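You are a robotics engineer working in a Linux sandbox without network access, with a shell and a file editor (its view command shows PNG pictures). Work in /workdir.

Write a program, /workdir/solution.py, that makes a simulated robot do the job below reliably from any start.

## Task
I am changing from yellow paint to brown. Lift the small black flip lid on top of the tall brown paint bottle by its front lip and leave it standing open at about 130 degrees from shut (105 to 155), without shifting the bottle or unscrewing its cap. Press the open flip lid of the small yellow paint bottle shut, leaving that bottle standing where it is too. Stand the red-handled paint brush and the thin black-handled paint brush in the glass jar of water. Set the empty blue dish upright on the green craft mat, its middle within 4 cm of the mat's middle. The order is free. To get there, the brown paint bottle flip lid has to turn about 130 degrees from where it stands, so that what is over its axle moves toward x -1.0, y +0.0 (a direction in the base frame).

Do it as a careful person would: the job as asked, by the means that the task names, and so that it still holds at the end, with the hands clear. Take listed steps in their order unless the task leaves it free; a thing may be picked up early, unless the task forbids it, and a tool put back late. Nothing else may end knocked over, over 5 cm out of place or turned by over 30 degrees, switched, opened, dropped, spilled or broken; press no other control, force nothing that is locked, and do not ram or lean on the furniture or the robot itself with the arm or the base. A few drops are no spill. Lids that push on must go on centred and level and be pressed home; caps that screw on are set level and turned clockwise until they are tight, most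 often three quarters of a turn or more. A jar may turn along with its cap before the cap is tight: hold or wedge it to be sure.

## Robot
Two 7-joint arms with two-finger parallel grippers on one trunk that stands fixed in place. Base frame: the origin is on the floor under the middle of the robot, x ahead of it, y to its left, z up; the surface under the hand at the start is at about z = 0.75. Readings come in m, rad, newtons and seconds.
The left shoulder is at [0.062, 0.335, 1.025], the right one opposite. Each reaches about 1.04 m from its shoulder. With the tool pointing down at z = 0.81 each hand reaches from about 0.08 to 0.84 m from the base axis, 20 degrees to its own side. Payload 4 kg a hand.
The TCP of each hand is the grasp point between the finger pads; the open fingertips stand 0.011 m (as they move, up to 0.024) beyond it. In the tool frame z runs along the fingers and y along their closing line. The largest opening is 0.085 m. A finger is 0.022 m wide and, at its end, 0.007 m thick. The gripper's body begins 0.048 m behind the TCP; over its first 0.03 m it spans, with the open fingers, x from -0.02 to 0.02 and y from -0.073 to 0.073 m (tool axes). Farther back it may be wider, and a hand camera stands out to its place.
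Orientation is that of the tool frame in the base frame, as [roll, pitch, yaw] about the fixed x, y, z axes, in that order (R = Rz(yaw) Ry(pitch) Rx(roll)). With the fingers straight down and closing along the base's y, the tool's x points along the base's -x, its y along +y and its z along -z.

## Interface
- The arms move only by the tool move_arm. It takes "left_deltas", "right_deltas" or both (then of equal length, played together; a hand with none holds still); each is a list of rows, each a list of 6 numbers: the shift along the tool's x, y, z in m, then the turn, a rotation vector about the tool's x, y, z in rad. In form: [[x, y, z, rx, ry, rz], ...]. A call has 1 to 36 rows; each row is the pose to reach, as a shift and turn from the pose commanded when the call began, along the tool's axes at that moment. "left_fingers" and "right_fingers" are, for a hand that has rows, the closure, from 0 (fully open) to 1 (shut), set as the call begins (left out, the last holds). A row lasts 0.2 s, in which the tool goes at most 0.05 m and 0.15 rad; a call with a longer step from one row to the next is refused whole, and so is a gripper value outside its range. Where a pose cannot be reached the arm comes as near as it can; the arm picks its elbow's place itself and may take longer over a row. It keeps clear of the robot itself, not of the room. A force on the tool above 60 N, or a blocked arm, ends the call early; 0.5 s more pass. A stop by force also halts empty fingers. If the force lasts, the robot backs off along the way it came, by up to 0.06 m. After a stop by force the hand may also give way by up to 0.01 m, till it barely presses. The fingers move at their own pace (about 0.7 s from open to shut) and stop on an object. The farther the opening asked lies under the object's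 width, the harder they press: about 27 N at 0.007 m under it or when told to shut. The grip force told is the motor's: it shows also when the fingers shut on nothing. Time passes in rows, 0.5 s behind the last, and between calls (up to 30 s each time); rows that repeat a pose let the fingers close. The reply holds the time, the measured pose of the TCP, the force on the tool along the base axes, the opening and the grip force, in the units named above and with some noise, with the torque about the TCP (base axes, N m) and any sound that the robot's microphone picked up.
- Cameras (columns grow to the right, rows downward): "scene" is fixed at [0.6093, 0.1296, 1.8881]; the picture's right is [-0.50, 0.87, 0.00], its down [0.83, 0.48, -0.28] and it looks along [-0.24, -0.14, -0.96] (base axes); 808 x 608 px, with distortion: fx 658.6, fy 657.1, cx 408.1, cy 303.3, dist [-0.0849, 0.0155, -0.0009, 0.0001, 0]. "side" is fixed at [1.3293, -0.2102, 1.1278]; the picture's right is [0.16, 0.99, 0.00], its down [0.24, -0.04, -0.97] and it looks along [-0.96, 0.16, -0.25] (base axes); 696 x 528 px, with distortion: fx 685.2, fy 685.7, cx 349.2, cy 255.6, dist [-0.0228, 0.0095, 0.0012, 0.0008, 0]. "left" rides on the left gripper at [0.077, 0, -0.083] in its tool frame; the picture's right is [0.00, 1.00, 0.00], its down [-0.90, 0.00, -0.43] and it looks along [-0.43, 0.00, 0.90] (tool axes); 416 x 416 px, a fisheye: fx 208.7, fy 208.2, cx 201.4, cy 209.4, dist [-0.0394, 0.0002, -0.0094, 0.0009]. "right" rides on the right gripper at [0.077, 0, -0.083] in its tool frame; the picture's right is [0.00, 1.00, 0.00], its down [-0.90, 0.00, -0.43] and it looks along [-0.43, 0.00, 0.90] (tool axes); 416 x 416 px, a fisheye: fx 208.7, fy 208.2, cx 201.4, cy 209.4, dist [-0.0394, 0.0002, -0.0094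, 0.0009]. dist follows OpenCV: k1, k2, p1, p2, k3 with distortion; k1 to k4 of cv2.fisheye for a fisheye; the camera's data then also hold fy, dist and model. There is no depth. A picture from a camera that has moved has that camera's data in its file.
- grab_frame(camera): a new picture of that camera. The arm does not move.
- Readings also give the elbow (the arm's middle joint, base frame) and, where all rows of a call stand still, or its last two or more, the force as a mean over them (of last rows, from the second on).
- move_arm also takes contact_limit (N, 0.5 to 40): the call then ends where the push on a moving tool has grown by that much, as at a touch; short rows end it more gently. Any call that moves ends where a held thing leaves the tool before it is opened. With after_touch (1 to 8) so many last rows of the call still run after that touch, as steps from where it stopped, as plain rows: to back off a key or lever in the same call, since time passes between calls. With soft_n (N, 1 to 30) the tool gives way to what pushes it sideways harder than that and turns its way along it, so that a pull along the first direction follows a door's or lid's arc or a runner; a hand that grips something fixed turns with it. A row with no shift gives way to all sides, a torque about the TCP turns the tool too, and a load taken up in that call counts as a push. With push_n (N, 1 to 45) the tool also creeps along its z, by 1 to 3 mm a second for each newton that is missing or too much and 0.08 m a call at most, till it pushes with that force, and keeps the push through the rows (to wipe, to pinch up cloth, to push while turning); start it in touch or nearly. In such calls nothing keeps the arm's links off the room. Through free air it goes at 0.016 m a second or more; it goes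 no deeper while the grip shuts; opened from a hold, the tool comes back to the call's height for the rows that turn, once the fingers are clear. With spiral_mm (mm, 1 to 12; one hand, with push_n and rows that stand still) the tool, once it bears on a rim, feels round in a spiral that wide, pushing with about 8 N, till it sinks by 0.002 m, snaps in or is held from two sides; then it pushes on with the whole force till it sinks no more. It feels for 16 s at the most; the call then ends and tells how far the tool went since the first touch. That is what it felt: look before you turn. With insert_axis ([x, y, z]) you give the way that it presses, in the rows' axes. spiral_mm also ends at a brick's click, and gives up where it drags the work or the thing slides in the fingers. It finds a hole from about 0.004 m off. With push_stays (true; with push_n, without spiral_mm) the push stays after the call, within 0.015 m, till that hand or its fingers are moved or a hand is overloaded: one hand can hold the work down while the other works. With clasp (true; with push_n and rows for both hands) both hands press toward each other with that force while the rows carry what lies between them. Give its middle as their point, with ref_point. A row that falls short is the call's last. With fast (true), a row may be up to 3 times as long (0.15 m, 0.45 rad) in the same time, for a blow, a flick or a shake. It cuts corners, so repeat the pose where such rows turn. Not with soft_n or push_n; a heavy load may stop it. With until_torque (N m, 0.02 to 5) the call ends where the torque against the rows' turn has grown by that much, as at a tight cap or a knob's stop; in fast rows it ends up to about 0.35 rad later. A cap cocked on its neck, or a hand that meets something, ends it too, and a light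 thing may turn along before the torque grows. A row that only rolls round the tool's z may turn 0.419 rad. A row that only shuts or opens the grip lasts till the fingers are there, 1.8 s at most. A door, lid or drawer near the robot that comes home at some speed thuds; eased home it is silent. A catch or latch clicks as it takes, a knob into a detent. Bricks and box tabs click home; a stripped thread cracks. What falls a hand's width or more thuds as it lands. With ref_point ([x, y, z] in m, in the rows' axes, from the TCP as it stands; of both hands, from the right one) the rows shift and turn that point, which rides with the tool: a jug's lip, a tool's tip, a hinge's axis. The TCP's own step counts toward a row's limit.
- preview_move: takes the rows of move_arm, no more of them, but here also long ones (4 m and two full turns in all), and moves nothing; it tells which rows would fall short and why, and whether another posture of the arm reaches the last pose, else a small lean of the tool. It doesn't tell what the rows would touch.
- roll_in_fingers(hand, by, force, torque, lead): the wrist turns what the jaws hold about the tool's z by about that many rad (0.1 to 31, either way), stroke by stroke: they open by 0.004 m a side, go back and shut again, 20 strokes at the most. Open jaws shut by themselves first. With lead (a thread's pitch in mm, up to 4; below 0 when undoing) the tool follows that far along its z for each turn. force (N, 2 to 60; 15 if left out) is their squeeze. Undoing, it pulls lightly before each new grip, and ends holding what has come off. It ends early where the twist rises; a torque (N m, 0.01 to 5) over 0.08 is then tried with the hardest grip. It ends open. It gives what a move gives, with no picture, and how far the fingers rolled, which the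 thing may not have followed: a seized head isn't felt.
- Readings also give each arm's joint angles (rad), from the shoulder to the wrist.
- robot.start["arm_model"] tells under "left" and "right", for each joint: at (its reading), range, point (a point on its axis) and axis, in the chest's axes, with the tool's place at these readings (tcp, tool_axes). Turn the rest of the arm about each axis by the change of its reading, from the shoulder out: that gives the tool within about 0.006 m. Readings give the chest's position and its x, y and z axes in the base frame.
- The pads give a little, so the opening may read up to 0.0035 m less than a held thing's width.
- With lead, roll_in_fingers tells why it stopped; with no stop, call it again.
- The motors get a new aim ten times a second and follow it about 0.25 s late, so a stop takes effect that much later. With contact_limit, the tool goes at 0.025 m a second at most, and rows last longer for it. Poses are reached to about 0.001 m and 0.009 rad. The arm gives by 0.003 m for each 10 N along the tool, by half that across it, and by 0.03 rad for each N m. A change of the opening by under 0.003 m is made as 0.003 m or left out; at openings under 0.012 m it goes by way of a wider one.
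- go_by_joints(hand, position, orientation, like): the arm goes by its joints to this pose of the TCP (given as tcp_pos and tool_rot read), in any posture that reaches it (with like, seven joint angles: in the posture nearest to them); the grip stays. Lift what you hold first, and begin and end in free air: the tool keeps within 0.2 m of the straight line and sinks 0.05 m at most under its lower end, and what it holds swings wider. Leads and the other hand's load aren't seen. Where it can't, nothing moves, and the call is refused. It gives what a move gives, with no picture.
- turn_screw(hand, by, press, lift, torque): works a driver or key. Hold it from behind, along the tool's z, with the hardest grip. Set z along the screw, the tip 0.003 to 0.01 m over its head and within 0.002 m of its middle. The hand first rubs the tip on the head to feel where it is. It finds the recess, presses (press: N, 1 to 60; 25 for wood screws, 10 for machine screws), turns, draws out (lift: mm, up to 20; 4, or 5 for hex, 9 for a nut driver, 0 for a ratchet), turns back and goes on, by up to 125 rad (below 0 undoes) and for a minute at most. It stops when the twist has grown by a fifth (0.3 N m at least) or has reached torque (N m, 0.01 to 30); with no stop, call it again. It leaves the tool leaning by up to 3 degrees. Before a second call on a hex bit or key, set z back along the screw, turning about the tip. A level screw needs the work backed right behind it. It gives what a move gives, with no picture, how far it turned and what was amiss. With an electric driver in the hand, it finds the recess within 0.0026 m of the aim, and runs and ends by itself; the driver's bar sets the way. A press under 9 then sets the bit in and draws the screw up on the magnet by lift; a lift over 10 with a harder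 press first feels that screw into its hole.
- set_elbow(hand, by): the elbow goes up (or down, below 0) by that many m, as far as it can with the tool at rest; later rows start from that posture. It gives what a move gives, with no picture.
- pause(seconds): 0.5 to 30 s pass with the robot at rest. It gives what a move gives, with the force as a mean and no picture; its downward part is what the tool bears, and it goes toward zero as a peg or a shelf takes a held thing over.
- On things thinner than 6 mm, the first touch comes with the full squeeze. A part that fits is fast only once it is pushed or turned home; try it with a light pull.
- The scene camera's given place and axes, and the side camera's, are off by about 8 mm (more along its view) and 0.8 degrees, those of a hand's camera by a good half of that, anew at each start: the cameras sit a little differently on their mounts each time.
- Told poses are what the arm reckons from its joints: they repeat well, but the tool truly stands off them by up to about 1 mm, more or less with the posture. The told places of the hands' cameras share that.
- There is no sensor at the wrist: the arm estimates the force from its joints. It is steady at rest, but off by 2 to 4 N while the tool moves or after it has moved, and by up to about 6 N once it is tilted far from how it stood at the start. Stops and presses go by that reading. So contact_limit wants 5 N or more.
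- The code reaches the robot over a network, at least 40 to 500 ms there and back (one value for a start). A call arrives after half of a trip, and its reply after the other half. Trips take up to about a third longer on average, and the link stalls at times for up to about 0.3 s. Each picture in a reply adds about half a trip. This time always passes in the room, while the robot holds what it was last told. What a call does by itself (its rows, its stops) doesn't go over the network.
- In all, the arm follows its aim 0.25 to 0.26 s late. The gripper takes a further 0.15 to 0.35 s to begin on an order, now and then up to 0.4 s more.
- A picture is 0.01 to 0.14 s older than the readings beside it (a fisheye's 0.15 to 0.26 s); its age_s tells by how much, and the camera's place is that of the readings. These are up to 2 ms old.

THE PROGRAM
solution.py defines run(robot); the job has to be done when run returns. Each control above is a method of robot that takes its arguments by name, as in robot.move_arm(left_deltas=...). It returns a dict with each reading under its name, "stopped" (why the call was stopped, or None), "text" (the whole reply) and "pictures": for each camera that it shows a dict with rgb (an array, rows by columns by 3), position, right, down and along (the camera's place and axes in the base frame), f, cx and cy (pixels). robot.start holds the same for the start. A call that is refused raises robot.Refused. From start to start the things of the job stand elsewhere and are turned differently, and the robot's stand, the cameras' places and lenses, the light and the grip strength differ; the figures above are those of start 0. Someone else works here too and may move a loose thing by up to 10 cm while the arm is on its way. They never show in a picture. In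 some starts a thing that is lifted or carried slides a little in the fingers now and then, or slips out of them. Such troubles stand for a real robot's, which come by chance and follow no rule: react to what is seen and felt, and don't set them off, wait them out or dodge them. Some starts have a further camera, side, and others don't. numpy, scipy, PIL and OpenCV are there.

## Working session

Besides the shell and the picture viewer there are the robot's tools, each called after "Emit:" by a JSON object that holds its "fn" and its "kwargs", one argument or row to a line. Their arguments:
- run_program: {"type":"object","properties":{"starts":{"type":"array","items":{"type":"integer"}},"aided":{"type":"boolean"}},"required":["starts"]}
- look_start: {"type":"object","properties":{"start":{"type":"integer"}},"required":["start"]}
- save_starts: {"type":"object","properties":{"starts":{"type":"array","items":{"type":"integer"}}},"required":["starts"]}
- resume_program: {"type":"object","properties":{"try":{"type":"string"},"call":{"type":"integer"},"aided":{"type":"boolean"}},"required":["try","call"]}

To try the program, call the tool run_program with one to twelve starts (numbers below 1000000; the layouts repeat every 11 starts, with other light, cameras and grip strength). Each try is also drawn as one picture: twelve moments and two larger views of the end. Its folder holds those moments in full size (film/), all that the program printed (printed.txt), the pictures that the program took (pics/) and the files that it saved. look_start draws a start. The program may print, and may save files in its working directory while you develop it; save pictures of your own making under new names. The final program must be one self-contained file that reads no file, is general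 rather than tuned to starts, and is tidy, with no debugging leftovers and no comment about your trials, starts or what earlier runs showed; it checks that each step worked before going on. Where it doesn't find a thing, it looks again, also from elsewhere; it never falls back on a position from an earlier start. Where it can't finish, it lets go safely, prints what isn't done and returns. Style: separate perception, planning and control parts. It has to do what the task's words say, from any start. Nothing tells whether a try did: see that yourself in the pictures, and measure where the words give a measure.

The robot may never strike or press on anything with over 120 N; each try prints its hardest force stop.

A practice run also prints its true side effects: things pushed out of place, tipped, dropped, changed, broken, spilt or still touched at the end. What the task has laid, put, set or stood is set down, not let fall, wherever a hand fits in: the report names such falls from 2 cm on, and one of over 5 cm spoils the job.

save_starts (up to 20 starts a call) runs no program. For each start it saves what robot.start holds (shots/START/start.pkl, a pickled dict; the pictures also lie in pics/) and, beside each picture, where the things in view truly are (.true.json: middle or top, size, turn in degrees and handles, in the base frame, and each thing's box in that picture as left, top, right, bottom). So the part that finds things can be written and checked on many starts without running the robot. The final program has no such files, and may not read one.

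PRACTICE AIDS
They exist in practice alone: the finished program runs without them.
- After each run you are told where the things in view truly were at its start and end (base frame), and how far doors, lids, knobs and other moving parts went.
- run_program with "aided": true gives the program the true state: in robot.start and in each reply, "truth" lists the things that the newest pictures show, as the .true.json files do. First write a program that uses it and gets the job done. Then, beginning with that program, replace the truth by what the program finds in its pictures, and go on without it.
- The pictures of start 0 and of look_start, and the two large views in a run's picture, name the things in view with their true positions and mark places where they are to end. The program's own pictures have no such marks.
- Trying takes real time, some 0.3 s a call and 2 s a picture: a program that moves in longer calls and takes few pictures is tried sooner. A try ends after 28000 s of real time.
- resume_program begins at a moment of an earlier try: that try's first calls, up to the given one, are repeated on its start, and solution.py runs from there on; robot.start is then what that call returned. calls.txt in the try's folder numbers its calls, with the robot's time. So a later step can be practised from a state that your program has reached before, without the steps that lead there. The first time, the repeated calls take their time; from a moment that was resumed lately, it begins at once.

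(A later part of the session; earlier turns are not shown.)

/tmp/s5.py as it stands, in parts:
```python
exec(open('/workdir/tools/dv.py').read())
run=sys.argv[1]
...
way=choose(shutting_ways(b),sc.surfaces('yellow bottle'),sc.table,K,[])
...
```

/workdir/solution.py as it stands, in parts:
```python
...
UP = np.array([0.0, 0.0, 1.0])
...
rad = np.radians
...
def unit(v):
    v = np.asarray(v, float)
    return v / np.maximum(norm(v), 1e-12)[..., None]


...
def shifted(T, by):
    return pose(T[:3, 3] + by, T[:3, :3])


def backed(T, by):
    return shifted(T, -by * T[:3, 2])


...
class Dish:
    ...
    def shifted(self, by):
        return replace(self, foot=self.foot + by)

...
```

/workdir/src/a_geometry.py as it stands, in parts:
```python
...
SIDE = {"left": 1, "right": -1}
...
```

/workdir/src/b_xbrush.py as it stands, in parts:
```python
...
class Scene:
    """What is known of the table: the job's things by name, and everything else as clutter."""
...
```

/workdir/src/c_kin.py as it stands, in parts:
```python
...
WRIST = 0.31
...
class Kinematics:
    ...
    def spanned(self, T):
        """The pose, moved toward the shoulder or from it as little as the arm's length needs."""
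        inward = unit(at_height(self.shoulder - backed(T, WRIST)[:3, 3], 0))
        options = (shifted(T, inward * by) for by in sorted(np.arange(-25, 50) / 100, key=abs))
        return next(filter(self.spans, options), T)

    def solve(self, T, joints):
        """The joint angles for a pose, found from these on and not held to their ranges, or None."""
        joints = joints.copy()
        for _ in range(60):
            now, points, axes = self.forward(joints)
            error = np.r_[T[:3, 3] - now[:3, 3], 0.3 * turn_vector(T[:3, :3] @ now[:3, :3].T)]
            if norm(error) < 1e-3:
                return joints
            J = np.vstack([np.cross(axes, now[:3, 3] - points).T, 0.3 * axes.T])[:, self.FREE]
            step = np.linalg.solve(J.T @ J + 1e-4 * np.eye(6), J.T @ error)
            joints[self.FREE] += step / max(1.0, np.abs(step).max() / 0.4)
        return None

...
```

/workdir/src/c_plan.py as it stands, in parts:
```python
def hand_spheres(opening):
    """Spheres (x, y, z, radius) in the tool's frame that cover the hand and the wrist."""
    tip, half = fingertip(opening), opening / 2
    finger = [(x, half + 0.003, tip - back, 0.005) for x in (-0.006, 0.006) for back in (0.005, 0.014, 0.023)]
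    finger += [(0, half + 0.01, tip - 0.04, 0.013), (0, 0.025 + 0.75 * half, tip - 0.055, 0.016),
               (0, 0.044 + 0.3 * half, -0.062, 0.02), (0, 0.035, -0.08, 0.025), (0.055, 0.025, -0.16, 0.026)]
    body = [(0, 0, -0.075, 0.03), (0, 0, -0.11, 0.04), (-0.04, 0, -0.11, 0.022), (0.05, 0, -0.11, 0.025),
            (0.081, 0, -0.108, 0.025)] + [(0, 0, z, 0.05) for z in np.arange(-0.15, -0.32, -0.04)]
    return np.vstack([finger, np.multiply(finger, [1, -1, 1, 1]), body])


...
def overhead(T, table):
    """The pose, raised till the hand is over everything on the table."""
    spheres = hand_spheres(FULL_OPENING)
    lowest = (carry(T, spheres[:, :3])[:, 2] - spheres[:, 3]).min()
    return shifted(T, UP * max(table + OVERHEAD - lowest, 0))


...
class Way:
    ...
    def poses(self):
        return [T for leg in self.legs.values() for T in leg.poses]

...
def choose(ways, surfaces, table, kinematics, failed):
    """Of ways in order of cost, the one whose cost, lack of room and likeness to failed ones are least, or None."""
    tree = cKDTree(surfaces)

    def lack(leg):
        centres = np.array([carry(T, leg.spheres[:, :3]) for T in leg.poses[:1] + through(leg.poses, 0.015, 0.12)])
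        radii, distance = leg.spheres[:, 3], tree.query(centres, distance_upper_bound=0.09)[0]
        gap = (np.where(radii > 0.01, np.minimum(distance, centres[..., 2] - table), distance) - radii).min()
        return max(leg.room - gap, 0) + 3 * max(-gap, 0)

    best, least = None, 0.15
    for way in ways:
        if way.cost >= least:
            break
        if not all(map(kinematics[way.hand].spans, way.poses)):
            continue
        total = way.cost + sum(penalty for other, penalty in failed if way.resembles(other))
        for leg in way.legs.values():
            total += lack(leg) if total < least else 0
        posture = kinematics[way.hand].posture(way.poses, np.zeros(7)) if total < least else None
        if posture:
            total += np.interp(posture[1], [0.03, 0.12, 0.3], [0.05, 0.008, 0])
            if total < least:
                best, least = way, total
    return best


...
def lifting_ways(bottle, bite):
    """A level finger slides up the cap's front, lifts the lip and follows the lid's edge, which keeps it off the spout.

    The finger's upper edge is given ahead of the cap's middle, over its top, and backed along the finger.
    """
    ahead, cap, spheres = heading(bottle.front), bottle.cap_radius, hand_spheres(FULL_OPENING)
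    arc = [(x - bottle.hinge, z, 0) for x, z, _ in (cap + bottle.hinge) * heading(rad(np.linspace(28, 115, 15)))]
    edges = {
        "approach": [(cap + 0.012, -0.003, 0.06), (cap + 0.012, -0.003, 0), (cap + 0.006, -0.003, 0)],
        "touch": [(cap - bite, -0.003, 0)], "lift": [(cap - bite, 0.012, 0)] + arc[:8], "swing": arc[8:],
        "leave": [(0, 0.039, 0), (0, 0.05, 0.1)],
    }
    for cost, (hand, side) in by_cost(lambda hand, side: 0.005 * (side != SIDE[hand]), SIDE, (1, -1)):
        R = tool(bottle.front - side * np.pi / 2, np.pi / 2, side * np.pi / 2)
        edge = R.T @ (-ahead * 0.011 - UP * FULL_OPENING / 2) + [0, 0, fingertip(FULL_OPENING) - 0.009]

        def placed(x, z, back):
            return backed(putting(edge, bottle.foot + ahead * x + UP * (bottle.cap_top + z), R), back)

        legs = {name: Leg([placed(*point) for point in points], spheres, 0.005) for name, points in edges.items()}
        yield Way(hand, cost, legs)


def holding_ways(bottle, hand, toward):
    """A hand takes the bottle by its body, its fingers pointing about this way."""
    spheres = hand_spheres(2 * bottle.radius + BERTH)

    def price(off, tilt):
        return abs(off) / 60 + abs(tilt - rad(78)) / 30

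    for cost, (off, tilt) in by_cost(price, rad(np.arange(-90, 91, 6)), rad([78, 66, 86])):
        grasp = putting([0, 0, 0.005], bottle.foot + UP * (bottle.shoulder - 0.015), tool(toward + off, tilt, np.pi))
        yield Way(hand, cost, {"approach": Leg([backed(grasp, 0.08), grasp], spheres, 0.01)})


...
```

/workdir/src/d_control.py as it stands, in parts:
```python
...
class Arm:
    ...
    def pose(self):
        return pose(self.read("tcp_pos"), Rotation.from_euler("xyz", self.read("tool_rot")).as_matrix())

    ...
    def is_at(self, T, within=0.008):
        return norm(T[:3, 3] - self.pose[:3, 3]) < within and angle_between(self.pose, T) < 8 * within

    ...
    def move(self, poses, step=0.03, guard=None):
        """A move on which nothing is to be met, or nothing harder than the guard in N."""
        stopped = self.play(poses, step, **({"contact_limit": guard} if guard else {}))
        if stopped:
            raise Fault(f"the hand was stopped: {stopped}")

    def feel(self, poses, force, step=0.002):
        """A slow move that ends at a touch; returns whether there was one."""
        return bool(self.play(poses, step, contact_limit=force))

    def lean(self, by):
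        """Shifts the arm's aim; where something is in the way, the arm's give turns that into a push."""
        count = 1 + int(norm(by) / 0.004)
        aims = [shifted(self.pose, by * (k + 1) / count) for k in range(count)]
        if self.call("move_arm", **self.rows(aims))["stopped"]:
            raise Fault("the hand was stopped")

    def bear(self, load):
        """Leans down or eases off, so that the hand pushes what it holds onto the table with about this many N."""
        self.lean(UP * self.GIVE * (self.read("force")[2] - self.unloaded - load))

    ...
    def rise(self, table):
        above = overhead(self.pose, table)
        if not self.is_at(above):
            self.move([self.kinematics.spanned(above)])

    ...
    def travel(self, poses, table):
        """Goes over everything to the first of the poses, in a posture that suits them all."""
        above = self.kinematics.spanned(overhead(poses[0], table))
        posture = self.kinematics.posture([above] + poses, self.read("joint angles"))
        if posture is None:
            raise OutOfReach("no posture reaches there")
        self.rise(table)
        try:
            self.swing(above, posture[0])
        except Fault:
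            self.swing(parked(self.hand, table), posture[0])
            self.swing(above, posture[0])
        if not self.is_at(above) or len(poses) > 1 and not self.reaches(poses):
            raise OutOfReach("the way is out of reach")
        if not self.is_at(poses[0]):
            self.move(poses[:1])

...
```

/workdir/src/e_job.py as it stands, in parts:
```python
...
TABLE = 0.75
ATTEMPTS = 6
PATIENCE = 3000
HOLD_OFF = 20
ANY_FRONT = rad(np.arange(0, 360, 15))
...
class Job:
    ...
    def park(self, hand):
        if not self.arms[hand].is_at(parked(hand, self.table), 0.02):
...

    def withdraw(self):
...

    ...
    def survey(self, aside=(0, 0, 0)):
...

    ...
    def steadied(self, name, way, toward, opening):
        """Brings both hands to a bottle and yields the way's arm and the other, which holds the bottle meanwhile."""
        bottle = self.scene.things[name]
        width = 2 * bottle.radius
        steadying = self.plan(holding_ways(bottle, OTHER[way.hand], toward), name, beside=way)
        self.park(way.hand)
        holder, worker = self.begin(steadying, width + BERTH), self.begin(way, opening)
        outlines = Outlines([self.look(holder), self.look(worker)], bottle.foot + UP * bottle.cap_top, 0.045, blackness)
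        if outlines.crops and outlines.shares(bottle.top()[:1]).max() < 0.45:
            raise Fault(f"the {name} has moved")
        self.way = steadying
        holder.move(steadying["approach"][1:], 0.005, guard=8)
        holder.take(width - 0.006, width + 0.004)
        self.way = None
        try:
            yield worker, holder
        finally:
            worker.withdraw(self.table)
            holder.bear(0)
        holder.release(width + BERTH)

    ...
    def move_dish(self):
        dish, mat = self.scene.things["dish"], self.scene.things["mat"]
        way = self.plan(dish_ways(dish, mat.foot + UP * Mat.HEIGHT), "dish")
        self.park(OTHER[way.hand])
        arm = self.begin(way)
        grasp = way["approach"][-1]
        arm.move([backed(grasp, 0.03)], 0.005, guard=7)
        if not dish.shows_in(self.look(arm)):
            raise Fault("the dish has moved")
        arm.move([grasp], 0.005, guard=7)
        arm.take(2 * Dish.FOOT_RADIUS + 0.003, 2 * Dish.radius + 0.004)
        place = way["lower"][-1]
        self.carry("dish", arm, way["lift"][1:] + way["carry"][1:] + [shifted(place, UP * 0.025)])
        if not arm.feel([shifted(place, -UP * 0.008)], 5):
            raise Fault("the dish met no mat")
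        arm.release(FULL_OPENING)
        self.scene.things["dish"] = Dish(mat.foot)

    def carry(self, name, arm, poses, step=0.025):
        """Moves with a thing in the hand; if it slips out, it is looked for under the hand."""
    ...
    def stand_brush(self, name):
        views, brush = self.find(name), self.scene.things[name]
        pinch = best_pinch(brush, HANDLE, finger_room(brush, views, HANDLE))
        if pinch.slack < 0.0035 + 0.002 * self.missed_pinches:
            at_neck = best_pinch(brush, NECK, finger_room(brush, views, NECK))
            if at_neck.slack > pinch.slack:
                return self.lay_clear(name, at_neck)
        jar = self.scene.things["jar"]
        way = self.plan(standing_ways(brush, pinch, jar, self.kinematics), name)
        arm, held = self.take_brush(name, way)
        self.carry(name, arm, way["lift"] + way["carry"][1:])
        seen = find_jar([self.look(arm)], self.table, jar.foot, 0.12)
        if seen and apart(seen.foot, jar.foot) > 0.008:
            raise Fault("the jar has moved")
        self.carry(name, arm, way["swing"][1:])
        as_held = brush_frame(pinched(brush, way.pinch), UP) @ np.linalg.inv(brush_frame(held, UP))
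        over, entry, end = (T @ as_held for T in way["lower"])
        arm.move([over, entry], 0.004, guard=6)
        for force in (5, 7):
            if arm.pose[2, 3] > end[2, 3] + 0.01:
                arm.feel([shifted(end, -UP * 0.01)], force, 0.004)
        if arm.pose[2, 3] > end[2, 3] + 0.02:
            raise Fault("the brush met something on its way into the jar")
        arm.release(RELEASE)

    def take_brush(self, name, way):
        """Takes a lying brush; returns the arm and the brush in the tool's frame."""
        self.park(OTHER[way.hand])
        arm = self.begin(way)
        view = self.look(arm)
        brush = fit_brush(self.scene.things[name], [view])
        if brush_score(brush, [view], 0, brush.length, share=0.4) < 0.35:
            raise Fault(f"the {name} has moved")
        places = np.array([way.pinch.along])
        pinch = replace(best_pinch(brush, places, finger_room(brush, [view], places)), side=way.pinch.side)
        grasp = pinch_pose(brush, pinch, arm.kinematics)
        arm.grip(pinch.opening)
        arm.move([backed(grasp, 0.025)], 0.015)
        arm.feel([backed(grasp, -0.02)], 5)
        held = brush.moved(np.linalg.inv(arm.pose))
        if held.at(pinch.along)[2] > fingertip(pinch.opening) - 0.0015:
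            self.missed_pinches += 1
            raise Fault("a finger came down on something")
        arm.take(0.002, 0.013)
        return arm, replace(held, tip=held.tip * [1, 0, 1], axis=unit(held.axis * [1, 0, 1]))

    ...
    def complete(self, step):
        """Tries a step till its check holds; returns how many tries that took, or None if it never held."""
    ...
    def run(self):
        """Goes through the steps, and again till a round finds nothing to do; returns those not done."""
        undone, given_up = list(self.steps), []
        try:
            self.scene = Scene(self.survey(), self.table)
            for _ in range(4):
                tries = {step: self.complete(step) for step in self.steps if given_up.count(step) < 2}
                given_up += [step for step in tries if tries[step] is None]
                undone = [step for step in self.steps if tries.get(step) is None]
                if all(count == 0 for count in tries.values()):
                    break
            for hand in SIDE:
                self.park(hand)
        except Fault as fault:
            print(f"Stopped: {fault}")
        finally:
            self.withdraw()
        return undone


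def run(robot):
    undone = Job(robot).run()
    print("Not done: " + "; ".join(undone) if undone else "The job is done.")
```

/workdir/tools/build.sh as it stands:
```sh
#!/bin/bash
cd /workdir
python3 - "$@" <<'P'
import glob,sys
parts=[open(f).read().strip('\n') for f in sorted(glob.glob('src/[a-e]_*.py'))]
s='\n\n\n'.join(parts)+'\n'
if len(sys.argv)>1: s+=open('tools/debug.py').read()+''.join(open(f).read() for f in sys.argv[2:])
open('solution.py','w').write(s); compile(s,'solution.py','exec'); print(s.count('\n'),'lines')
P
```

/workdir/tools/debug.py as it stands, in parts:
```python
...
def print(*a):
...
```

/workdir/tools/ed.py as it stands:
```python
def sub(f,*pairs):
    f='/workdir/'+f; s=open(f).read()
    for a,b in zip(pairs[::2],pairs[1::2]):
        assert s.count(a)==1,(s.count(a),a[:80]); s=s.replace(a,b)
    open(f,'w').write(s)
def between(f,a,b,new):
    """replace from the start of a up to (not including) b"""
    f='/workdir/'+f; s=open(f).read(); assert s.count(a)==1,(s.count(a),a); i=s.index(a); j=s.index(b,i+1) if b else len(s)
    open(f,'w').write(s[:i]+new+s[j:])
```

```bash
cd /workdir; cat > /tmp/e4.py <<'P'
import sys; sys.path.insert(0,'/workdir/tools')
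from ed import *
sub('src/c_plan.py','''            (0.081, 0, -0.108, 0.025)] + [(0, 0, z, 0.05) for z in np.arange(-0.15, -0.32, -0.04)]
    return np.vstack([finger, np.multiply(finger, [1, -1, 1, 1]), body])''','''            (0.081, 0, -0.108, 0.025)]
    wrist = np.linspace((0, 0, -0.15, 0.05), (0, 0, -WRIST, 0.062), 5)
    return np.vstack([finger, np.multiply(finger, [1, -1, 1, 1]), body, wrist])''',
'rad(np.arange(-90, 91, 6))','rad(np.arange(-90, 91, 3))',
'''        posture = kinematics[way.hand].posture(way.poses, np.zeros(7)) if total < least else None
''','''        arm = kinematics[way.hand]
        posture = total < least and arm.posture([arm.above(way.poses[0], table)] + way.poses, np.zeros(7))
''','''        if not all(map(kinematics[way.hand].spans, way.poses)):
''','''        arm = kinematics[way.hand]
        if not all(map(arm.spans, way.poses)):
''','''        arm = kinematics[way.hand]
        posture = total''','''        posture = total''')
sub('src/c_kin.py','''    def solve(self, T, joints):''','''    def above(self, T, table):
        return self.spanned(overhead(T, table))

    def solve(self, T, joints):''')
sub('src/d_control.py','''        above = overhead(self.pose, table)
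        if not self.is_at(above):
            self.move([self.kinematics.spanned(above)])''','''        if not self.is_at(overhead(self.pose, table)):
            self.move([self.kinematics.above(self.pose, table)])''',
'above = self.kinematics.spanned(overhead(poses[0], table))','above = self.kinematics.above(poses[0], table)',
'''    def lean(self, by):''','''    def touch_down(self, T, beyond, slack=0.003, step=0.002):
        """Feels its way to a pose where it should touch, and so far beyond; returns whether it touched.

        The force reads unsteadily in motion, so a touch well short of the pose has to be felt twice.
        """
        aim = shifted(T, unit(T[:3, 3] - self.pose[:3, 3]) * beyond)
        touched = self.feel([aim], 5, step)
        return self.feel([aim], 7, step) if touched and self.pose[2, 3] > T[2, 3] + slack else touched

    def lean(self, by):''')
sub('src/e_job.py','holder.bear(0)','holder.bear(6)',
'if not arm.feel([shifted(place, -UP * 0.008)], 5):','if not arm.touch_down(place, 0.008):',
'''        for force in (5, 7):
            if arm.pose[2, 3] > end[2, 3] + 0.01:
                arm.feel([shifted(end, -UP * 0.01)], force, 0.004)
''','''        arm.touch_down(end, 0.01, slack=0.01, step=0.004)
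''','arm.feel([backed(grasp, -0.02)], 5)','arm.touch_down(grasp, 0.02, slack=0.002)',
'''        place = way["lower"][-1]
        self.carry(name, arm, way["lift"] + way["carry"][1:] + [shifted(place, UP * 0.012)])
        if not arm.feel([shifted(place, -UP * 0.018)], 5):''','''        place = shifted(way["lower"][-1], -UP * 0.01)
        self.carry(name, arm, way["lift"] + way["carry"][1:] + [shifted(place, UP * 0.022)])
        if not arm.touch_down(place, 0.008):''')
P
python3 /tmp/e4.py; tools/build.sh; sed -n '/^def choose/,/^def nearer/p' solution.py; for r in 026_start133 026_start125 024_start121; do python3 /tmp/s5.py $r 60 | sort -t'p' -k2 | awk 'NR==1 || /gap  ?0\./' | cut -c1-150 | head -6; done
```

```text
1835 lines
def choose(ways, surfaces, table, kinematics, failed):
    """Of ways in order of cost, the one whose cost, lack of room and likeness to failed ones are least, or None."""
    tree = cKDTree(surfaces)

    def lack(leg):
        centres = np.array([carry(T, leg.spheres[:, :3]) for T in leg.poses[:1] + through(leg.poses, 0.015, 0.12)])
        radii, distance = leg.spheres[:, 3], tree.query(centres, distance_upper_bound=0.09)[0]
        gap = (np.where(radii > 0.01, np.minimum(distance, centres[..., 2] - table), distance) - radii).min()
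        return max(leg.room - gap, 0) + 3 * max(-gap, 0)

    best, least = None, 0.15
    for way in ways:
        if way.cost >= least:
            break
        arm = kinematics[way.hand]
        if not all(map(arm.spans, way.poses)):
            continue
        total = way.cost + sum(penalty for other, penalty in failed if way.resembles(other))
        for leg in way.legs.values():
            total += lack(leg) if total < least else 0
        posture = total < least and arm.posture([arm.above(way.poses[0], table)] + way.poses, np.zeros(7))
        if posture:
            total += np.interp(posture[1], [0.03, 0.12, 0.3], [0.05, 0.008, 0])
            if total < least:
                best, least = way, total
    return best


def nearer_hand(point):
026_start133 brown [0.542 0.052 0.75 ]
0.0044 [-0.08 -0.97 -0.21] gap 0.004 [ 0.     0.052 -0.062  0.02 ] [ 0.354 -0.136  0.832] wrist 0.008 [0.516 0.052 0.873] 0.71
0.0113 [-0.08 -0.91 -0.41] gap 0.004 [ 0.     0.052 -0.062  0.02 ] [ 0.354 -0.136  0.856] wrist 0.030 [ 0.354 -0.128  0.868] 0.68
0.0122 [-0.12 -0.91 -0.41] gap 0.009 [ 0.    -0.045 -0.034  0.016] [ 0.494 -0.224  0.82 ] wrist 0.018 [0.529 0.052 0.901] 0.75
026_start125 brown [0.584  0.15   0.7498]
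0.0064 [ 0.04 -1.   -0.07] gap 0.000 [ 0.     0.052 -0.062  0.02 ] [ 0.41  -0.048  0.796] wrist 0.011 [0.47  0.032 0.76 ] 0.54
0.0087 [ 0.23 -0.89 -0.41] gap 0.001 [0.006 0.029 0.016 0.005] [ 0.442 -0.176  0.808] wrist 0.002 [0.37  0.028 0.874] 0.34
0.0079 [ 0.18 -0.9  -0.41] gap 0.002 [0.006 0.029 0.016 0.005] [ 0.442 -0.176  0.808] wrist 0.012 [0.37  0.028 0.874] 0.39
0.0000 [ 0.14 -0.97 -0.21] gap 0.003 [ 0.     0.    -0.27   0.059] [0.37  0.1   0.862] wrist 0.003 [0.37  0.1   0.862] 0.47
0.0070 [ 0.13 -0.9  -0.41] gap 0.003 [0.006 0.029 0.016 0.005] [ 0.442 -0.176  0.808] wrist 0.021 [0.37  0.028 0.874] 0.44
024_start121 brown [0.538  0.102  0.7498]
0.0096 [-0.03 -0.91 -0.41] gap 0.001 [ 0.     0.052 -0.062  0.02 ] [ 0.35  -0.092  0.856] wrist 0.031 [ 0.35  -0.092  0.862] 0.55
0.0035 [-0.08 -0.97 -0.21] gap 0.002 [ 0.     0.052 -0.062  0.02 ] [ 0.358 -0.084  0.82 ] wrist 0.005 [0.512 0.102 0.873] 0.64
0.0122 [-0.17 -0.9  -0.41] gap 0.003 [ 0.     0.    -0.31   0.062] [0.525 0.099 0.901] wrist 0.003 [0.525 0.099 0.901] 0.73
0.0105 [-0.08 -0.91 -0.41] gap 0.006 [ 0.     0.052 -0.062  0.02 ] [ 0.35  -0.096  0.85 ] wrist 0.028 [0.524 0.098 0.899] 0.61
0.0113 [-0.13 -0.9  -0.41] gap 0.007 [-0.006  0.029  0.016  0.005] [ 0.398 -0.212  0.796] wrist 0.015 [0.525 0.102 0.901] 0.67
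```

```bash
cd /workdir; cat > /tmp/e5.py <<'P'
import sys; sys.path.insert(0,'/workdir/tools')
from ed import *
between('src/e_job.py','''        undone, given_up = list(self.steps), []''','def run(robot):','''        tries, given_up = dict.fromkeys(self.steps), []
        try:
            self.scene = Scene(self.survey(), self.table)
            for _ in range(ROUNDS):
                steps = [step for step in self.steps if given_up.count(step) < 2]
                for step in steps:
                    tries[step] = self.complete(step)
                given_up += [step for step in steps if tries[step] is None]
                if all(tries[step] == 0 for step in steps):
                    break
            for hand in SIDE:
                self.park(hand)
        except Exception as trouble:
            print(f"Stopped: {trouble!r}")
        self.withdraw()
        return [step for step, count in tries.items() if count is None]


''')
sub('src/e_job.py','ATTEMPTS = 6\n','ATTEMPTS = 6\nROUNDS = 4\n')
sub('src/c_plan.py','np.linspace(28, 115, 15)','np.linspace(28, 118, 15)')
P
python3 /tmp/e5.py; tools/build.sh debug
```

```text
1903 lines
```

Emit:
{"fn": "run_program", "kwargs": {
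  "starts": [137,138,139,140,141,142,143,144,145,146,147,148],
  "aided": false
}}

```text
start 137: the program ran to its end; ended at 768 s after 437 calls; force stops 0; side effects: none; picture: runs/027_start137/film.png
truly, at the start (base frame, m): brown paint bottle flip lid middle [0.587, 0.101, 0.9], turned to -0.0 degrees (shut 0.0, open 165.0); flat paint brush middle [0.614, -0.275, 0.754], turned -180.0 degrees; brush water jar middle [0.518, -0.336, 0.797], turned -178.0 degrees; round paint brush middle [0.729, -0.275, 0.754], turned -179.0 degrees; blue mixing dish middle [0.555, -0.245, 0.764], turned 90.0 degrees; green craft mat middle [0.453, 0.301, 0.751], turned 145.0 degrees; yellow paint bottle flip lid middle [0.453, -0.203, 0.855], turned to 100.0 degrees (shut 0.0, open 165.0); brown paint bottle cap middle [0.587, 0.101, 0.889], turned 90.0 degrees; white paint bottle flip lid middle [0.441, -0.245, 0.846], turned to -0.0 degrees (shut 0.0, open 165.0); white paint bottle cap middle [0.44, -0.245, 0.835], turned 75.0 degrees; loaded glue stick middle [0.287, 0.011, 0.881], slid to 0.0 (shut 0.0, open 0.055); yellow paint bottle cap middle [0.47, -0.2, 0.835], turned 100.0 degrees; brown paint bottle middle [0.587, 0.101, 0.821], turned 90.0 degrees; decoupage glue bottle flip lid middle [0.646, 0.11, 0.842], turned to -0.0 degrees (shut 0.0, open 165.0); glue gun plug middle [0.362, -0.352, 0.789], turned 90.0 degrees; white paint bottle middle [0.44, -0.245, 0.794], turned 75.0 degrees
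truly, at the end (base frame, m): brown paint bottle flip lid middle [0.563, 0.099, 0.906], turned to 127.8 degrees (shut 0.0, open 165.0); flat paint brush middle [0.513, -0.353, 0.836], turned 179.0 degrees; brush water jar middle [0.518, -0.336, 0.797], turned -178.0 degrees; round paint brush middle [0.523, -0.352, 0.832], turned 167.0 degrees; blue mixing dish middle [0.454, 0.301, 0.766], turned 90.0 degrees; green craft mat middle [0.453, 0.301, 0.751], turned 145.0 degrees; yellow paint bottle flip lid middle [0.47, -0.201, 0.846], turned to -0.0 degrees (shut 0.0, open 165.0); heat tool plug middle [0.362, -0.448, 0.789], turned 90.0 degrees; heat tool switch middle [0.535, -0.539, 0.803], slid to 0.0 (shut 0.0, open 0.006); glue gun plug middle [0.362, -0.352, 0.789], turned 90.0 degrees; craft heat tool middle [0.539, -0.511, 0.776], turned 82.0 degrees
truly, parts that move: brown paint bottle flip lid turns from 0 (shut) to 165 (open) degrees: -0 at the start, -0 to 127.8 on the way, 127.8 at the end; yellow paint bottle flip lid turns from 0 (shut) to 165 (open) degrees: 100 at the start, -0 to 100 on the way, -0 at the end; white paint bottle flip lid turns from 0 (shut) to 165 (open) degrees: -0 at the start, -0 to -0 on the way, -0 at the end; loaded glue stick slides from 0 (shut) to 55 (open) mm: 0 at the start, 0 to 0 on the way, 0 at the end; decoupage glue bottle flip lid turns from 0 (shut) to 165 (open) degrees: -0 at the start, -0 to -0 on the way, -0 at the end; glue gun trigger turns from 0 (shut) to 20 (open) degrees: -0 at the start, -0 to -0 on the way, -0 at the end; glue gun switch slides from 0 (shut) to 5 (open) mm: -0 at the start, -0 to -0 on the way, -0 at the end; heat tool switch slides from 0 (shut) to 6 (open) mm: 0 at the start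, 0 to 0 on the way, 0 at the end
[437] The job is done.
[437] real 1465 cpu 143

start 138: the program ran to its end; ended at 772 s after 465 calls; force stops 0; side effects: none; picture: runs/027_start138/film.png
truly, at the start (base frame, m): brown paint bottle flip lid middle [0.637, 0.101, 0.9], turned to -0.0 degrees (shut 0.0, open 165.0); flat paint brush middle [0.664, -0.275, 0.754], turned -180.0 degrees; brush water jar middle [0.525, -0.335, 0.797], turned 90.0 degrees; round paint brush middle [0.779, -0.275, 0.754], turned -179.0 degrees; blue mixing dish middle [0.605, -0.245, 0.764], turned 90.0 degrees; green craft mat middle [0.503, 0.301, 0.751], turned 145.0 degrees; yellow paint bottle flip lid middle [0.503, -0.203, 0.855], turned to 100.0 degrees (shut 0.0, open 165.0); white paint bottle flip lid middle [0.491, -0.245, 0.846], turned to -0.0 degrees (shut 0.0, open 165.0); white paint bottle cap middle [0.49, -0.245, 0.835], turned 75.0 degrees; yellow paint bottle cap middle [0.52, -0.2, 0.835], turned 100.0 degrees; loaded glue stick middle [0.337, 0.011, 0.881], slid to 0.0 (shut 0.0, open 0.055); brown paint bottle cap middle [0.637, 0.101, 0.889], turned 90.0 degrees; white paint bottle middle [0.49, -0.245, 0.794], turned 75.0 degrees; yellow paint bottle middle [0.52, -0.2, 0.794], turned 100.0 degrees; glue gun plug middle [0.412, -0.352, 0.789], turned 90.0 degrees; hot glue gun middle [0.354, -0.006, 0.827], turned 90.0 degrees
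truly, at the end (base frame, m): brown paint bottle flip lid middle [0.611, 0.1, 0.903], turned to 139.8 degrees (shut 0.0, open 165.0); flat paint brush middle [0.524, -0.353, 0.836], turned 161.0 degrees; brush water jar middle [0.525, -0.335, 0.797], turned 90.0 degrees; round paint brush middle [0.515, -0.349, 0.832], turned 164.0 degrees; blue mixing dish middle [0.502, 0.3, 0.766], turned 90.0 degrees; green craft mat middle [0.503, 0.301, 0.751], turned 145.0 degrees; yellow paint bottle flip lid middle [0.52, -0.2, 0.846], turned to -0.0 degrees (shut 0.0, open 165.0); heat tool plug middle [0.412, -0.448, 0.789], turned 90.0 degrees; glue gun plug middle [0.412, -0.352, 0.789], turned 90.0 degrees; heat tool switch middle [0.585, -0.539, 0.803], slid to 0.0 (shut 0.0, open 0.006)
truly, parts that move: brown paint bottle flip lid turns from 0 (shut) to 165 (open) degrees: -0 at the start, -0 to 139.8 on the way, 139.8 at the end; yellow paint bottle flip lid turns from 0 (shut) to 165 (open) degrees: 100 at the start, -0 to 100 on the way, -0 at the end; white paint bottle flip lid turns from 0 (shut) to 165 (open) degrees: -0 at the start, -0 to -0 on the way, -0 at the end; loaded glue stick slides from 0 (shut) to 55 (open) mm: 0 at the start, 0 to 0 on the way, 0 at the end; glue gun trigger turns from 0 (shut) to 20 (open) degrees: -0 at the start, -0 to -0 on the way, -0 at the end; glue gun switch slides from 0 (shut) to 5 (open) mm: -0 at the start, -0 to -0 on the way, -0 at the end; decoupage glue bottle flip lid turns from 0 (shut) to 165 (open) degrees: -0 at the start, -0 to -0 on the way, -0 at the end; heat tool switch slides from 0 (shut) to 6 (open) mm: 0 at the start, 0 to 0 on the way, 0 at the end
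[264] Trying to stand the red brush in the jar: the way is out of reach
[465] The job is done.
[465] real 1513 cpu 150

start 139: the program ran to its end; ended at 985 s after 520 calls; force stops 0; side effects: none; picture: runs/027_start139/film.png
truly, at the start (base frame, m): brown paint bottle flip lid middle [0.537, 0.151, 0.9], turned to -0.0 degrees (shut 0.0, open 165.0); flat paint brush middle [0.564, -0.225, 0.754], turned -180.0 degrees; brush water jar middle [0.425, -0.285, 0.797], turned 90.0 degrees; round paint brush middle [0.679, -0.225, 0.754], turned -179.0 degrees; blue mixing dish middle [0.505, -0.195, 0.764], turned 90.0 degrees; green craft mat middle [0.403, 0.351, 0.751], turned 145.0 degrees; yellow paint bottle flip lid middle [0.403, -0.153, 0.855], turned to 100.0 degrees (shut 0.0, open 165.0); brown paint bottle cap middle [0.537, 0.151, 0.889], turned 90.0 degrees; white paint bottle flip lid middle [0.391, -0.195, 0.846], turned to -0.0 degrees (shut 0.0, open 165.0); yellow paint bottle cap middle [0.42, -0.15, 0.835], turned 100.0 degrees; brown paint bottle middle [0.537, 0.151, 0.821], turned 90.0 degrees; white paint bottle cap middle [0.39, -0.195, 0.835], turned 75.0 degrees; decoupage glue bottle flip lid middle [0.596, 0.16, 0.842], turned to -0.0 degrees (shut 0.0, open 165.0); decoupage glue bottle cap middle [0.595, 0.16, 0.832], turned 98.0 degrees; loaded glue stick middle [0.237, 0.061, 0.881], slid to 0.0 (shut 0.0, open 0.055); torn piece of paper wipe middle [0.376, 0.117, 0.757], its own corners [[0.425, 0.104, 0.76], [0.401, 0.154, 0.754], [0.324, 0.127, 0.76], [0.36, 0.075, 0.759]], 70% lying open
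truly, at the end (base frame, m): brown paint bottle flip lid middle [0.512, 0.15, 0.906], turned to 128.2 degrees (shut 0.0, open 165.0); flat paint brush middle [0.423, -0.267, 0.837], turned -3.0 degrees; brush water jar middle [0.425, -0.285, 0.797], turned 90.0 degrees; round paint brush middle [0.415, -0.27, 0.833], turned 42.0 degrees; blue mixing dish middle [0.404, 0.351, 0.766], turned 88.0 degrees; green craft mat middle [0.403, 0.351, 0.751], turned 145.0 degrees; yellow paint bottle flip lid middle [0.42, -0.15, 0.846], turned to -0.0 degrees (shut 0.0, open 165.0); heat tool plug middle [0.312, -0.398, 0.789], turned 90.0 degrees; heat tool switch middle [0.485, -0.489, 0.803], slid to 0.0 (shut 0.0, open 0.006); craft heat tool middle [0.489, -0.461, 0.776], turned 82.0 degrees; glue gun plug middle [0.312, -0.302, 0.789], turned 90.0 degrees
truly, parts that move: brown paint bottle flip lid turns from 0 (shut) to 165 (open) degrees: -0 at the start, -0 to 128.2 on the way, 128.2 at the end; yellow paint bottle flip lid turns from 0 (shut) to 165 (open) degrees: 100 at the start, -0 to 100 on the way, -0 at the end; white paint bottle flip lid turns from 0 (shut) to 165 (open) degrees: -0 at the start, -0 to -0 on the way, -0 at the end; decoupage glue bottle flip lid turns from 0 (shut) to 165 (open) degrees: -0 at the start, -0 to -0 on the way, -0 at the end; loaded glue stick slides from 0 (shut) to 55 (open) mm: 0 at the start, 0 to 0 on the way, 0 at the end; glue gun trigger turns from 0 (shut) to 20 (open) degrees: -0 at the start, -0 to -0 on the way, -0 at the end; heat tool switch slides from 0 (shut) to 6 (open) mm: 0 at the start, 0 to 0 on the way, 0 at the end
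[141] Trying to set the dish on the mat: the dish has moved
[404] Trying to stand the black brush in the jar: the way is out of reach
[520] The job is done.
[520] real 1805 cpu 184

start 140: the program ran to its end; ended at 797 s after 438 calls; force stops 0; side effects: none; picture: runs/027_start140/film.png
truly, at the start (base frame, m): brown paint bottle flip lid middle [0.587, 0.051, 0.9], turned to -0.0 degrees (shut 0.0, open 165.0); flat paint brush middle [0.614, -0.325, 0.754], turned -180.0 degrees; brush water jar middle [0.475, -0.385, 0.797], turned 90.0 degrees; round paint brush middle [0.729, -0.325, 0.754], turned -179.0 degrees; blue mixing dish middle [0.555, -0.295, 0.764], turned 90.0 degrees; green craft mat middle [0.453, 0.251, 0.751], turned 145.0 degrees; yellow paint bottle flip lid middle [0.453, -0.253, 0.855], turned to 100.0 degrees (shut 0.0, open 165.0); white paint bottle flip lid middle [0.441, -0.295, 0.846], turned to -0.0 degrees (shut 0.0, open 165.0); white paint bottle cap middle [0.44, -0.295, 0.835], turned 75.0 degrees; brown paint bottle cap middle [0.587, 0.051, 0.889], turned 90.0 degrees; yellow paint bottle cap middle [0.47, -0.25, 0.835], turned 100.0 degrees; glue gun plug middle [0.362, -0.402, 0.789], turned 90.0 degrees; white paint bottle middle [0.44, -0.295, 0.794], turned 75.0 degrees; loaded glue stick middle [0.287, -0.039, 0.881], slid to 0.0 (shut 0.0, open 0.055); yellow paint bottle middle [0.47, -0.25, 0.794], turned 100.0 degrees; heat tool plug middle [0.362, -0.498, 0.789], turned 90.0 degrees
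truly, at the end (base frame, m): brown paint bottle flip lid middle [0.562, 0.053, 0.905], turned to 133.4 degrees (shut 0.0, open 165.0); flat paint brush middle [0.471, -0.403, 0.837], turned 152.0 degrees; brush water jar middle [0.475, -0.385, 0.797], turned 90.0 degrees; round paint brush middle [0.462, -0.396, 0.832], turned -175.0 degrees; blue mixing dish middle [0.453, 0.248, 0.766], turned 90.0 degrees; green craft mat middle [0.453, 0.251, 0.751], turned 145.0 degrees; yellow paint bottle flip lid middle [0.47, -0.251, 0.846], turned to -0.0 degrees (shut 0.0, open 165.0); heat tool plug middle [0.362, -0.498, 0.789], turned 90.0 degrees; glue gun plug middle [0.362, -0.402, 0.789], turned 90.0 degrees; heat tool switch middle [0.535, -0.589, 0.803], slid to 0.0 (shut 0.0, open 0.006); craft heat tool middle [0.539, -0.561, 0.776], turned 82.0 degrees; white paint bottle flip lid middle [0.441, -0.295, 0.846], turned to -0.0 degrees (shut 0.0, open 165.0); white paint bottle cap middle [0.44, -0.295, 0.835], turned 75.0 degrees
truly, parts that move: brown paint bottle flip lid turns from 0 (shut) to 165 (open) degrees: -0 at the start, -0 to 133.4 on the way, 133.4 at the end; yellow paint bottle flip lid turns from 0 (shut) to 165 (open) degrees: 100 at the start, -0 to 100 on the way, -0 at the end; white paint bottle flip lid turns from 0 (shut) to 165 (open) degrees: -0 at the start, -0 to -0 on the way, -0 at the end; loaded glue stick slides from 0 (shut) to 55 (open) mm: 0 at the start, 0 to 0 on the way, 0 at the end; decoupage glue bottle flip lid turns from 0 (shut) to 165 (open) degrees: -0 at the start, -0 to -0 on the way, -0 at the end; heat tool switch slides from 0 (shut) to 6 (open) mm: 0 at the start, 0 to 0 on the way, 0 at the end; glue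 gun trigger turns from 0 (shut) to 20 (open) degrees: -0 at the start, -0 to -0 on the way, -0 at the end
[438] The job is done.
[438] real 1642 cpu 148

start 141: the program ran to its end; ended at 912 s after 533 calls; force stops 0; side effects: none; picture: runs/027_start141/film.png
truly, at the start (base frame, m): brown paint bottle flip lid middle [0.587, 0.151, 0.9], turned to -0.0 degrees (shut 0.0, open 165.0); flat paint brush middle [0.614, -0.225, 0.754], turned -180.0 degrees; brush water jar middle [0.475, -0.285, 0.797], turned 90.0 degrees; round paint brush middle [0.729, -0.225, 0.754], turned -179.0 degrees; blue mixing dish middle [0.555, -0.195, 0.764], turned 90.0 degrees; green craft mat middle [0.453, 0.351, 0.751], turned 145.0 degrees; yellow paint bottle flip lid middle [0.453, -0.153, 0.855], turned to 100.0 degrees (shut 0.0, open 165.0); white paint bottle flip lid middle [0.441, -0.195, 0.846], turned to -0.0 degrees (shut 0.0, open 165.0); white paint bottle cap middle [0.44, -0.195, 0.835], turned 75.0 degrees; yellow paint bottle cap middle [0.47, -0.15, 0.835], turned 100.0 degrees; white paint bottle middle [0.44, -0.195, 0.794], turned 75.0 degrees; yellow paint bottle middle [0.47, -0.15, 0.794], turned 100.0 degrees; brown paint bottle cap middle [0.587, 0.151, 0.889], turned 90.0 degrees; glue gun plug middle [0.362, -0.302, 0.789], turned 90.0 degrees; loaded glue stick middle [0.287, 0.061, 0.881], slid to 0.0 (shut 0.0, open 0.055); heat tool plug middle [0.362, -0.398, 0.789], turned 90.0 degrees
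truly, at the end (base frame, m): brown paint bottle flip lid middle [0.561, 0.146, 0.904], turned to 135.9 degrees (shut 0.0, open 165.0); flat paint brush middle [0.493, -0.292, 0.838], turned -152.0 degrees; brush water jar middle [0.475, -0.285, 0.797], turned 90.0 degrees; round paint brush middle [0.466, -0.303, 0.835], turned 148.0 degrees; blue mixing dish middle [0.455, 0.35, 0.766], turned 87.0 degrees; green craft mat middle [0.453, 0.351, 0.751], turned 145.0 degrees; yellow paint bottle flip lid middle [0.472, -0.15, 0.846], turned to -0.0 degrees (shut 0.0, open 165.0); heat tool plug middle [0.362, -0.398, 0.789], turned 90.0 degrees; heat tool switch middle [0.535, -0.489, 0.803], slid to 0.0 (shut 0.0, open 0.006); glue gun plug middle [0.362, -0.302, 0.789], turned 90.0 degrees; craft heat tool middle [0.539, -0.461, 0.776], turned 82.0 degrees
truly, parts that move: brown paint bottle flip lid turns from 0 (shut) to 165 (open) degrees: -0 at the start, -0 to 135.9 on the way, 135.9 at the end; yellow paint bottle flip lid turns from 0 (shut) to 165 (open) degrees: 100 at the start, -0 to 100 on the way, -0 at the end; white paint bottle flip lid turns from 0 (shut) to 165 (open) degrees: -0 at the start, -0 to -0 on the way, -0 at the end; loaded glue stick slides from 0 (shut) to 55 (open) mm: 0 at the start, 0 to 0 on the way, 0 at the end; decoupage glue bottle flip lid turns from 0 (shut) to 165 (open) degrees: -0 at the start, -0 to -0 on the way, -0 at the end; glue gun trigger turns from 0 (shut) to 20 (open) degrees: -0 at the start, -0 to -0 on the way, -0 at the end; glue gun switch slides from 0 (shut) to 5 (open) mm: -0 at the start, -0 to -0 on the way, -0 at the end; heat tool switch slides from 0 (shut) to 6 (open) mm: 0 at the start,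 0 to 0 on the way, 0 at the end
[222] Trying to open the brown bottle's lid: the hand was stopped
[370] Trying to stand the black brush in the jar: what the hand held has slipped out
[413] Trying to stand the black brush in the jar: the hand was stopped: stopped in row 17 (right hand): the force on the tool changed by
[533] The job is done.
[533] real 1690 cpu 151

start 142: the program ran to its end; ended at 1450 s after 801 calls; force stops 0; side effects: water jar tipped; spilled 150 ml or g; water jar was pushed out of place; something was spilt; picture: runs/027_start142/film.png
truly, at the start (base frame, m): brown paint bottle flip lid middle [0.537, 0.101, 0.9], turned to -0.0 degrees (shut 0.0, open 165.0); flat paint brush middle [0.564, -0.275, 0.754], turned -180.0 degrees; brush water jar middle [0.425, -0.335, 0.797], turned 90.0 degrees; round paint brush middle [0.679, -0.275, 0.754], turned -179.0 degrees; blue mixing dish middle [0.505, -0.245, 0.764], turned 90.0 degrees; green craft mat middle [0.403, 0.301, 0.751], turned 145.0 degrees; yellow paint bottle flip lid middle [0.403, -0.203, 0.855], turned to 100.0 degrees (shut 0.0, open 165.0); brown paint bottle cap middle [0.537, 0.101, 0.889], turned 90.0 degrees; brown paint bottle middle [0.537, 0.101, 0.821], turned 90.0 degrees; decoupage glue bottle flip lid middle [0.596, 0.11, 0.842], turned to -0.0 degrees (shut 0.0, open 165.0); white paint bottle flip lid middle [0.391, -0.245, 0.846], turned to -0.0 degrees (shut 0.0, open 165.0); decoupage glue bottle cap middle [0.595, 0.11, 0.832], turned 98.0 degrees; white paint bottle cap middle [0.39, -0.245, 0.835], turned 75.0 degrees; yellow paint bottle cap middle [0.42, -0.2, 0.835], turned 100.0 degrees; loaded glue stick middle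 [0.237, 0.011, 0.881], slid to 0.0 (shut 0.0, open 0.055); decoupage glue bottle middle [0.595, 0.11, 0.793], turned 98.0 degrees
truly, at the end (base frame, m): brown paint bottle flip lid middle [0.511, 0.102, 0.905], turned to 134.6 degrees (shut 0.0, open 165.0); flat paint brush middle [0.557, -0.26, 0.754], turned -179.0 degrees; brush water jar middle [0.432, -0.413, 0.785], turned -9.0 degrees; round paint brush middle [0.679, -0.275, 0.754], turned -179.0 degrees; blue mixing dish middle [0.404, 0.298, 0.766], turned 90.0 degrees; green craft mat middle [0.403, 0.301, 0.751], turned 145.0 degrees; yellow paint bottle flip lid middle [0.421, -0.2, 0.846], turned to -0.0 degrees (shut 0.0, open 165.0); heat tool plug middle [0.312, -0.448, 0.789], turned 90.0 degrees; sunflower jar sign middle [0.604, 0.34, 0.756], turned 90.0 degrees; yellow hexagon tag middle [0.495, 0.294, 0.758], turned 163.0 degrees; heat tool switch middle [0.485, -0.539, 0.803], slid to 0.0 (shut 0.0, open 0.006); glue gun plug middle [0.312, -0.352, 0.789], turned 90.0 degrees; craft heat tool middle [0.489, -0.511, 0.776], turned 82.0 degrees; foil sliver middle [0.277, 0.235, 0.751], turned 90.0 degrees; brown paint bottle cap middle [0.537, 0.102, 0.889], turned 91.0 degrees; bent foil flake middle [0.268, 0.228, 0.752], turned 90.0 degrees
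truly, parts that move: brown paint bottle flip lid turns from 0 (shut) to 165 (open) degrees: -0 at the start, -0 to 134.6 on the way, 134.6 at the end; yellow paint bottle flip lid turns from 0 (shut) to 165 (open) degrees: 100 at the start, -0 to 100 on the way, -0 at the end; decoupage glue bottle flip lid turns from 0 (shut) to 165 (open) degrees: -0 at the start, -0 to -0 on the way, -0 at the end; white paint bottle flip lid turns from 0 (shut) to 165 (open) degrees: -0 at the start, -0 to -0 on the way, -0 at the end; loaded glue stick slides from 0 (shut) to 55 (open) mm: 0 at the start, 0 to 0 on the way, 0 at the end; glue gun trigger turns from 0 (shut) to 20 (open) degrees: -0 at the start, -0 to -0 on the way, -0 at the end; heat tool switch slides from 0 (shut) to 6 (open) mm: 0 at the start, 0 to 0 on the way, 0 at the end
[139] Trying to set the dish on the mat: the dish has moved
[322] Trying to stand the red brush in the jar: what the hand held has slipped out
[367] Trying to stand the red brush in the jar: the way is out of reach
[395] Trying to stand the red brush in the jar: the way is out of reach
[437] Trying to stand the red brush in the jar: the brush met something on its way into the jar
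[575] Trying to stand the red brush in the jar: the jar isn't found
[707] Trying to stand the black brush in the jar: the jar isn't found
[801] Stopped: KeyError('too many calls')
[801] Not done: stand the red brush in the jar; stand the black brush in the jar
[801] real 2504 cpu 184

start 143: the program ran to its end; ended at 859 s after 466 calls; force stops 0; side effects: none; picture: runs/027_start143/film.png
truly, at the start (base frame, m): brown paint bottle flip lid middle [0.538, 0.1, 0.9], turned to -0.0 degrees (shut 0.0, open 165.0); flat paint brush middle [0.564, -0.275, 0.754], turned -180.0 degrees; brush water jar middle [0.41, -0.329, 0.797], turned 6.0 degrees; round paint brush middle [0.679, -0.275, 0.754], turned -179.0 degrees; blue mixing dish middle [0.505, -0.245, 0.764], turned 90.0 degrees; green craft mat middle [0.404, 0.3, 0.751], turned 145.0 degrees; yellow paint bottle flip lid middle [0.403, -0.203, 0.855], turned to 100.0 degrees (shut 0.0, open 165.0); brown paint bottle cap middle [0.537, 0.1, 0.889], turned 90.0 degrees; decoupage glue bottle flip lid middle [0.596, 0.109, 0.842], turned to -0.0 degrees (shut 0.0, open 165.0); decoupage glue bottle cap middle [0.595, 0.109, 0.832], turned 98.0 degrees; brown paint bottle middle [0.537, 0.1, 0.821], turned 90.0 degrees; white paint bottle flip lid middle [0.39, -0.245, 0.846], turned to -0.0 degrees (shut 0.0, open 165.0); white paint bottle cap middle [0.39, -0.245, 0.835], turned 75.0 degrees; yellow paint bottle cap middle [0.42, -0.2, 0.835], turned 100.0 degrees; decoupage glue bottle middle [0.595, 0.109, 0.793], turned 98.0 degrees; white paint bottle middle [0.39, -0.245, 0.794], turned 75.0 degrees
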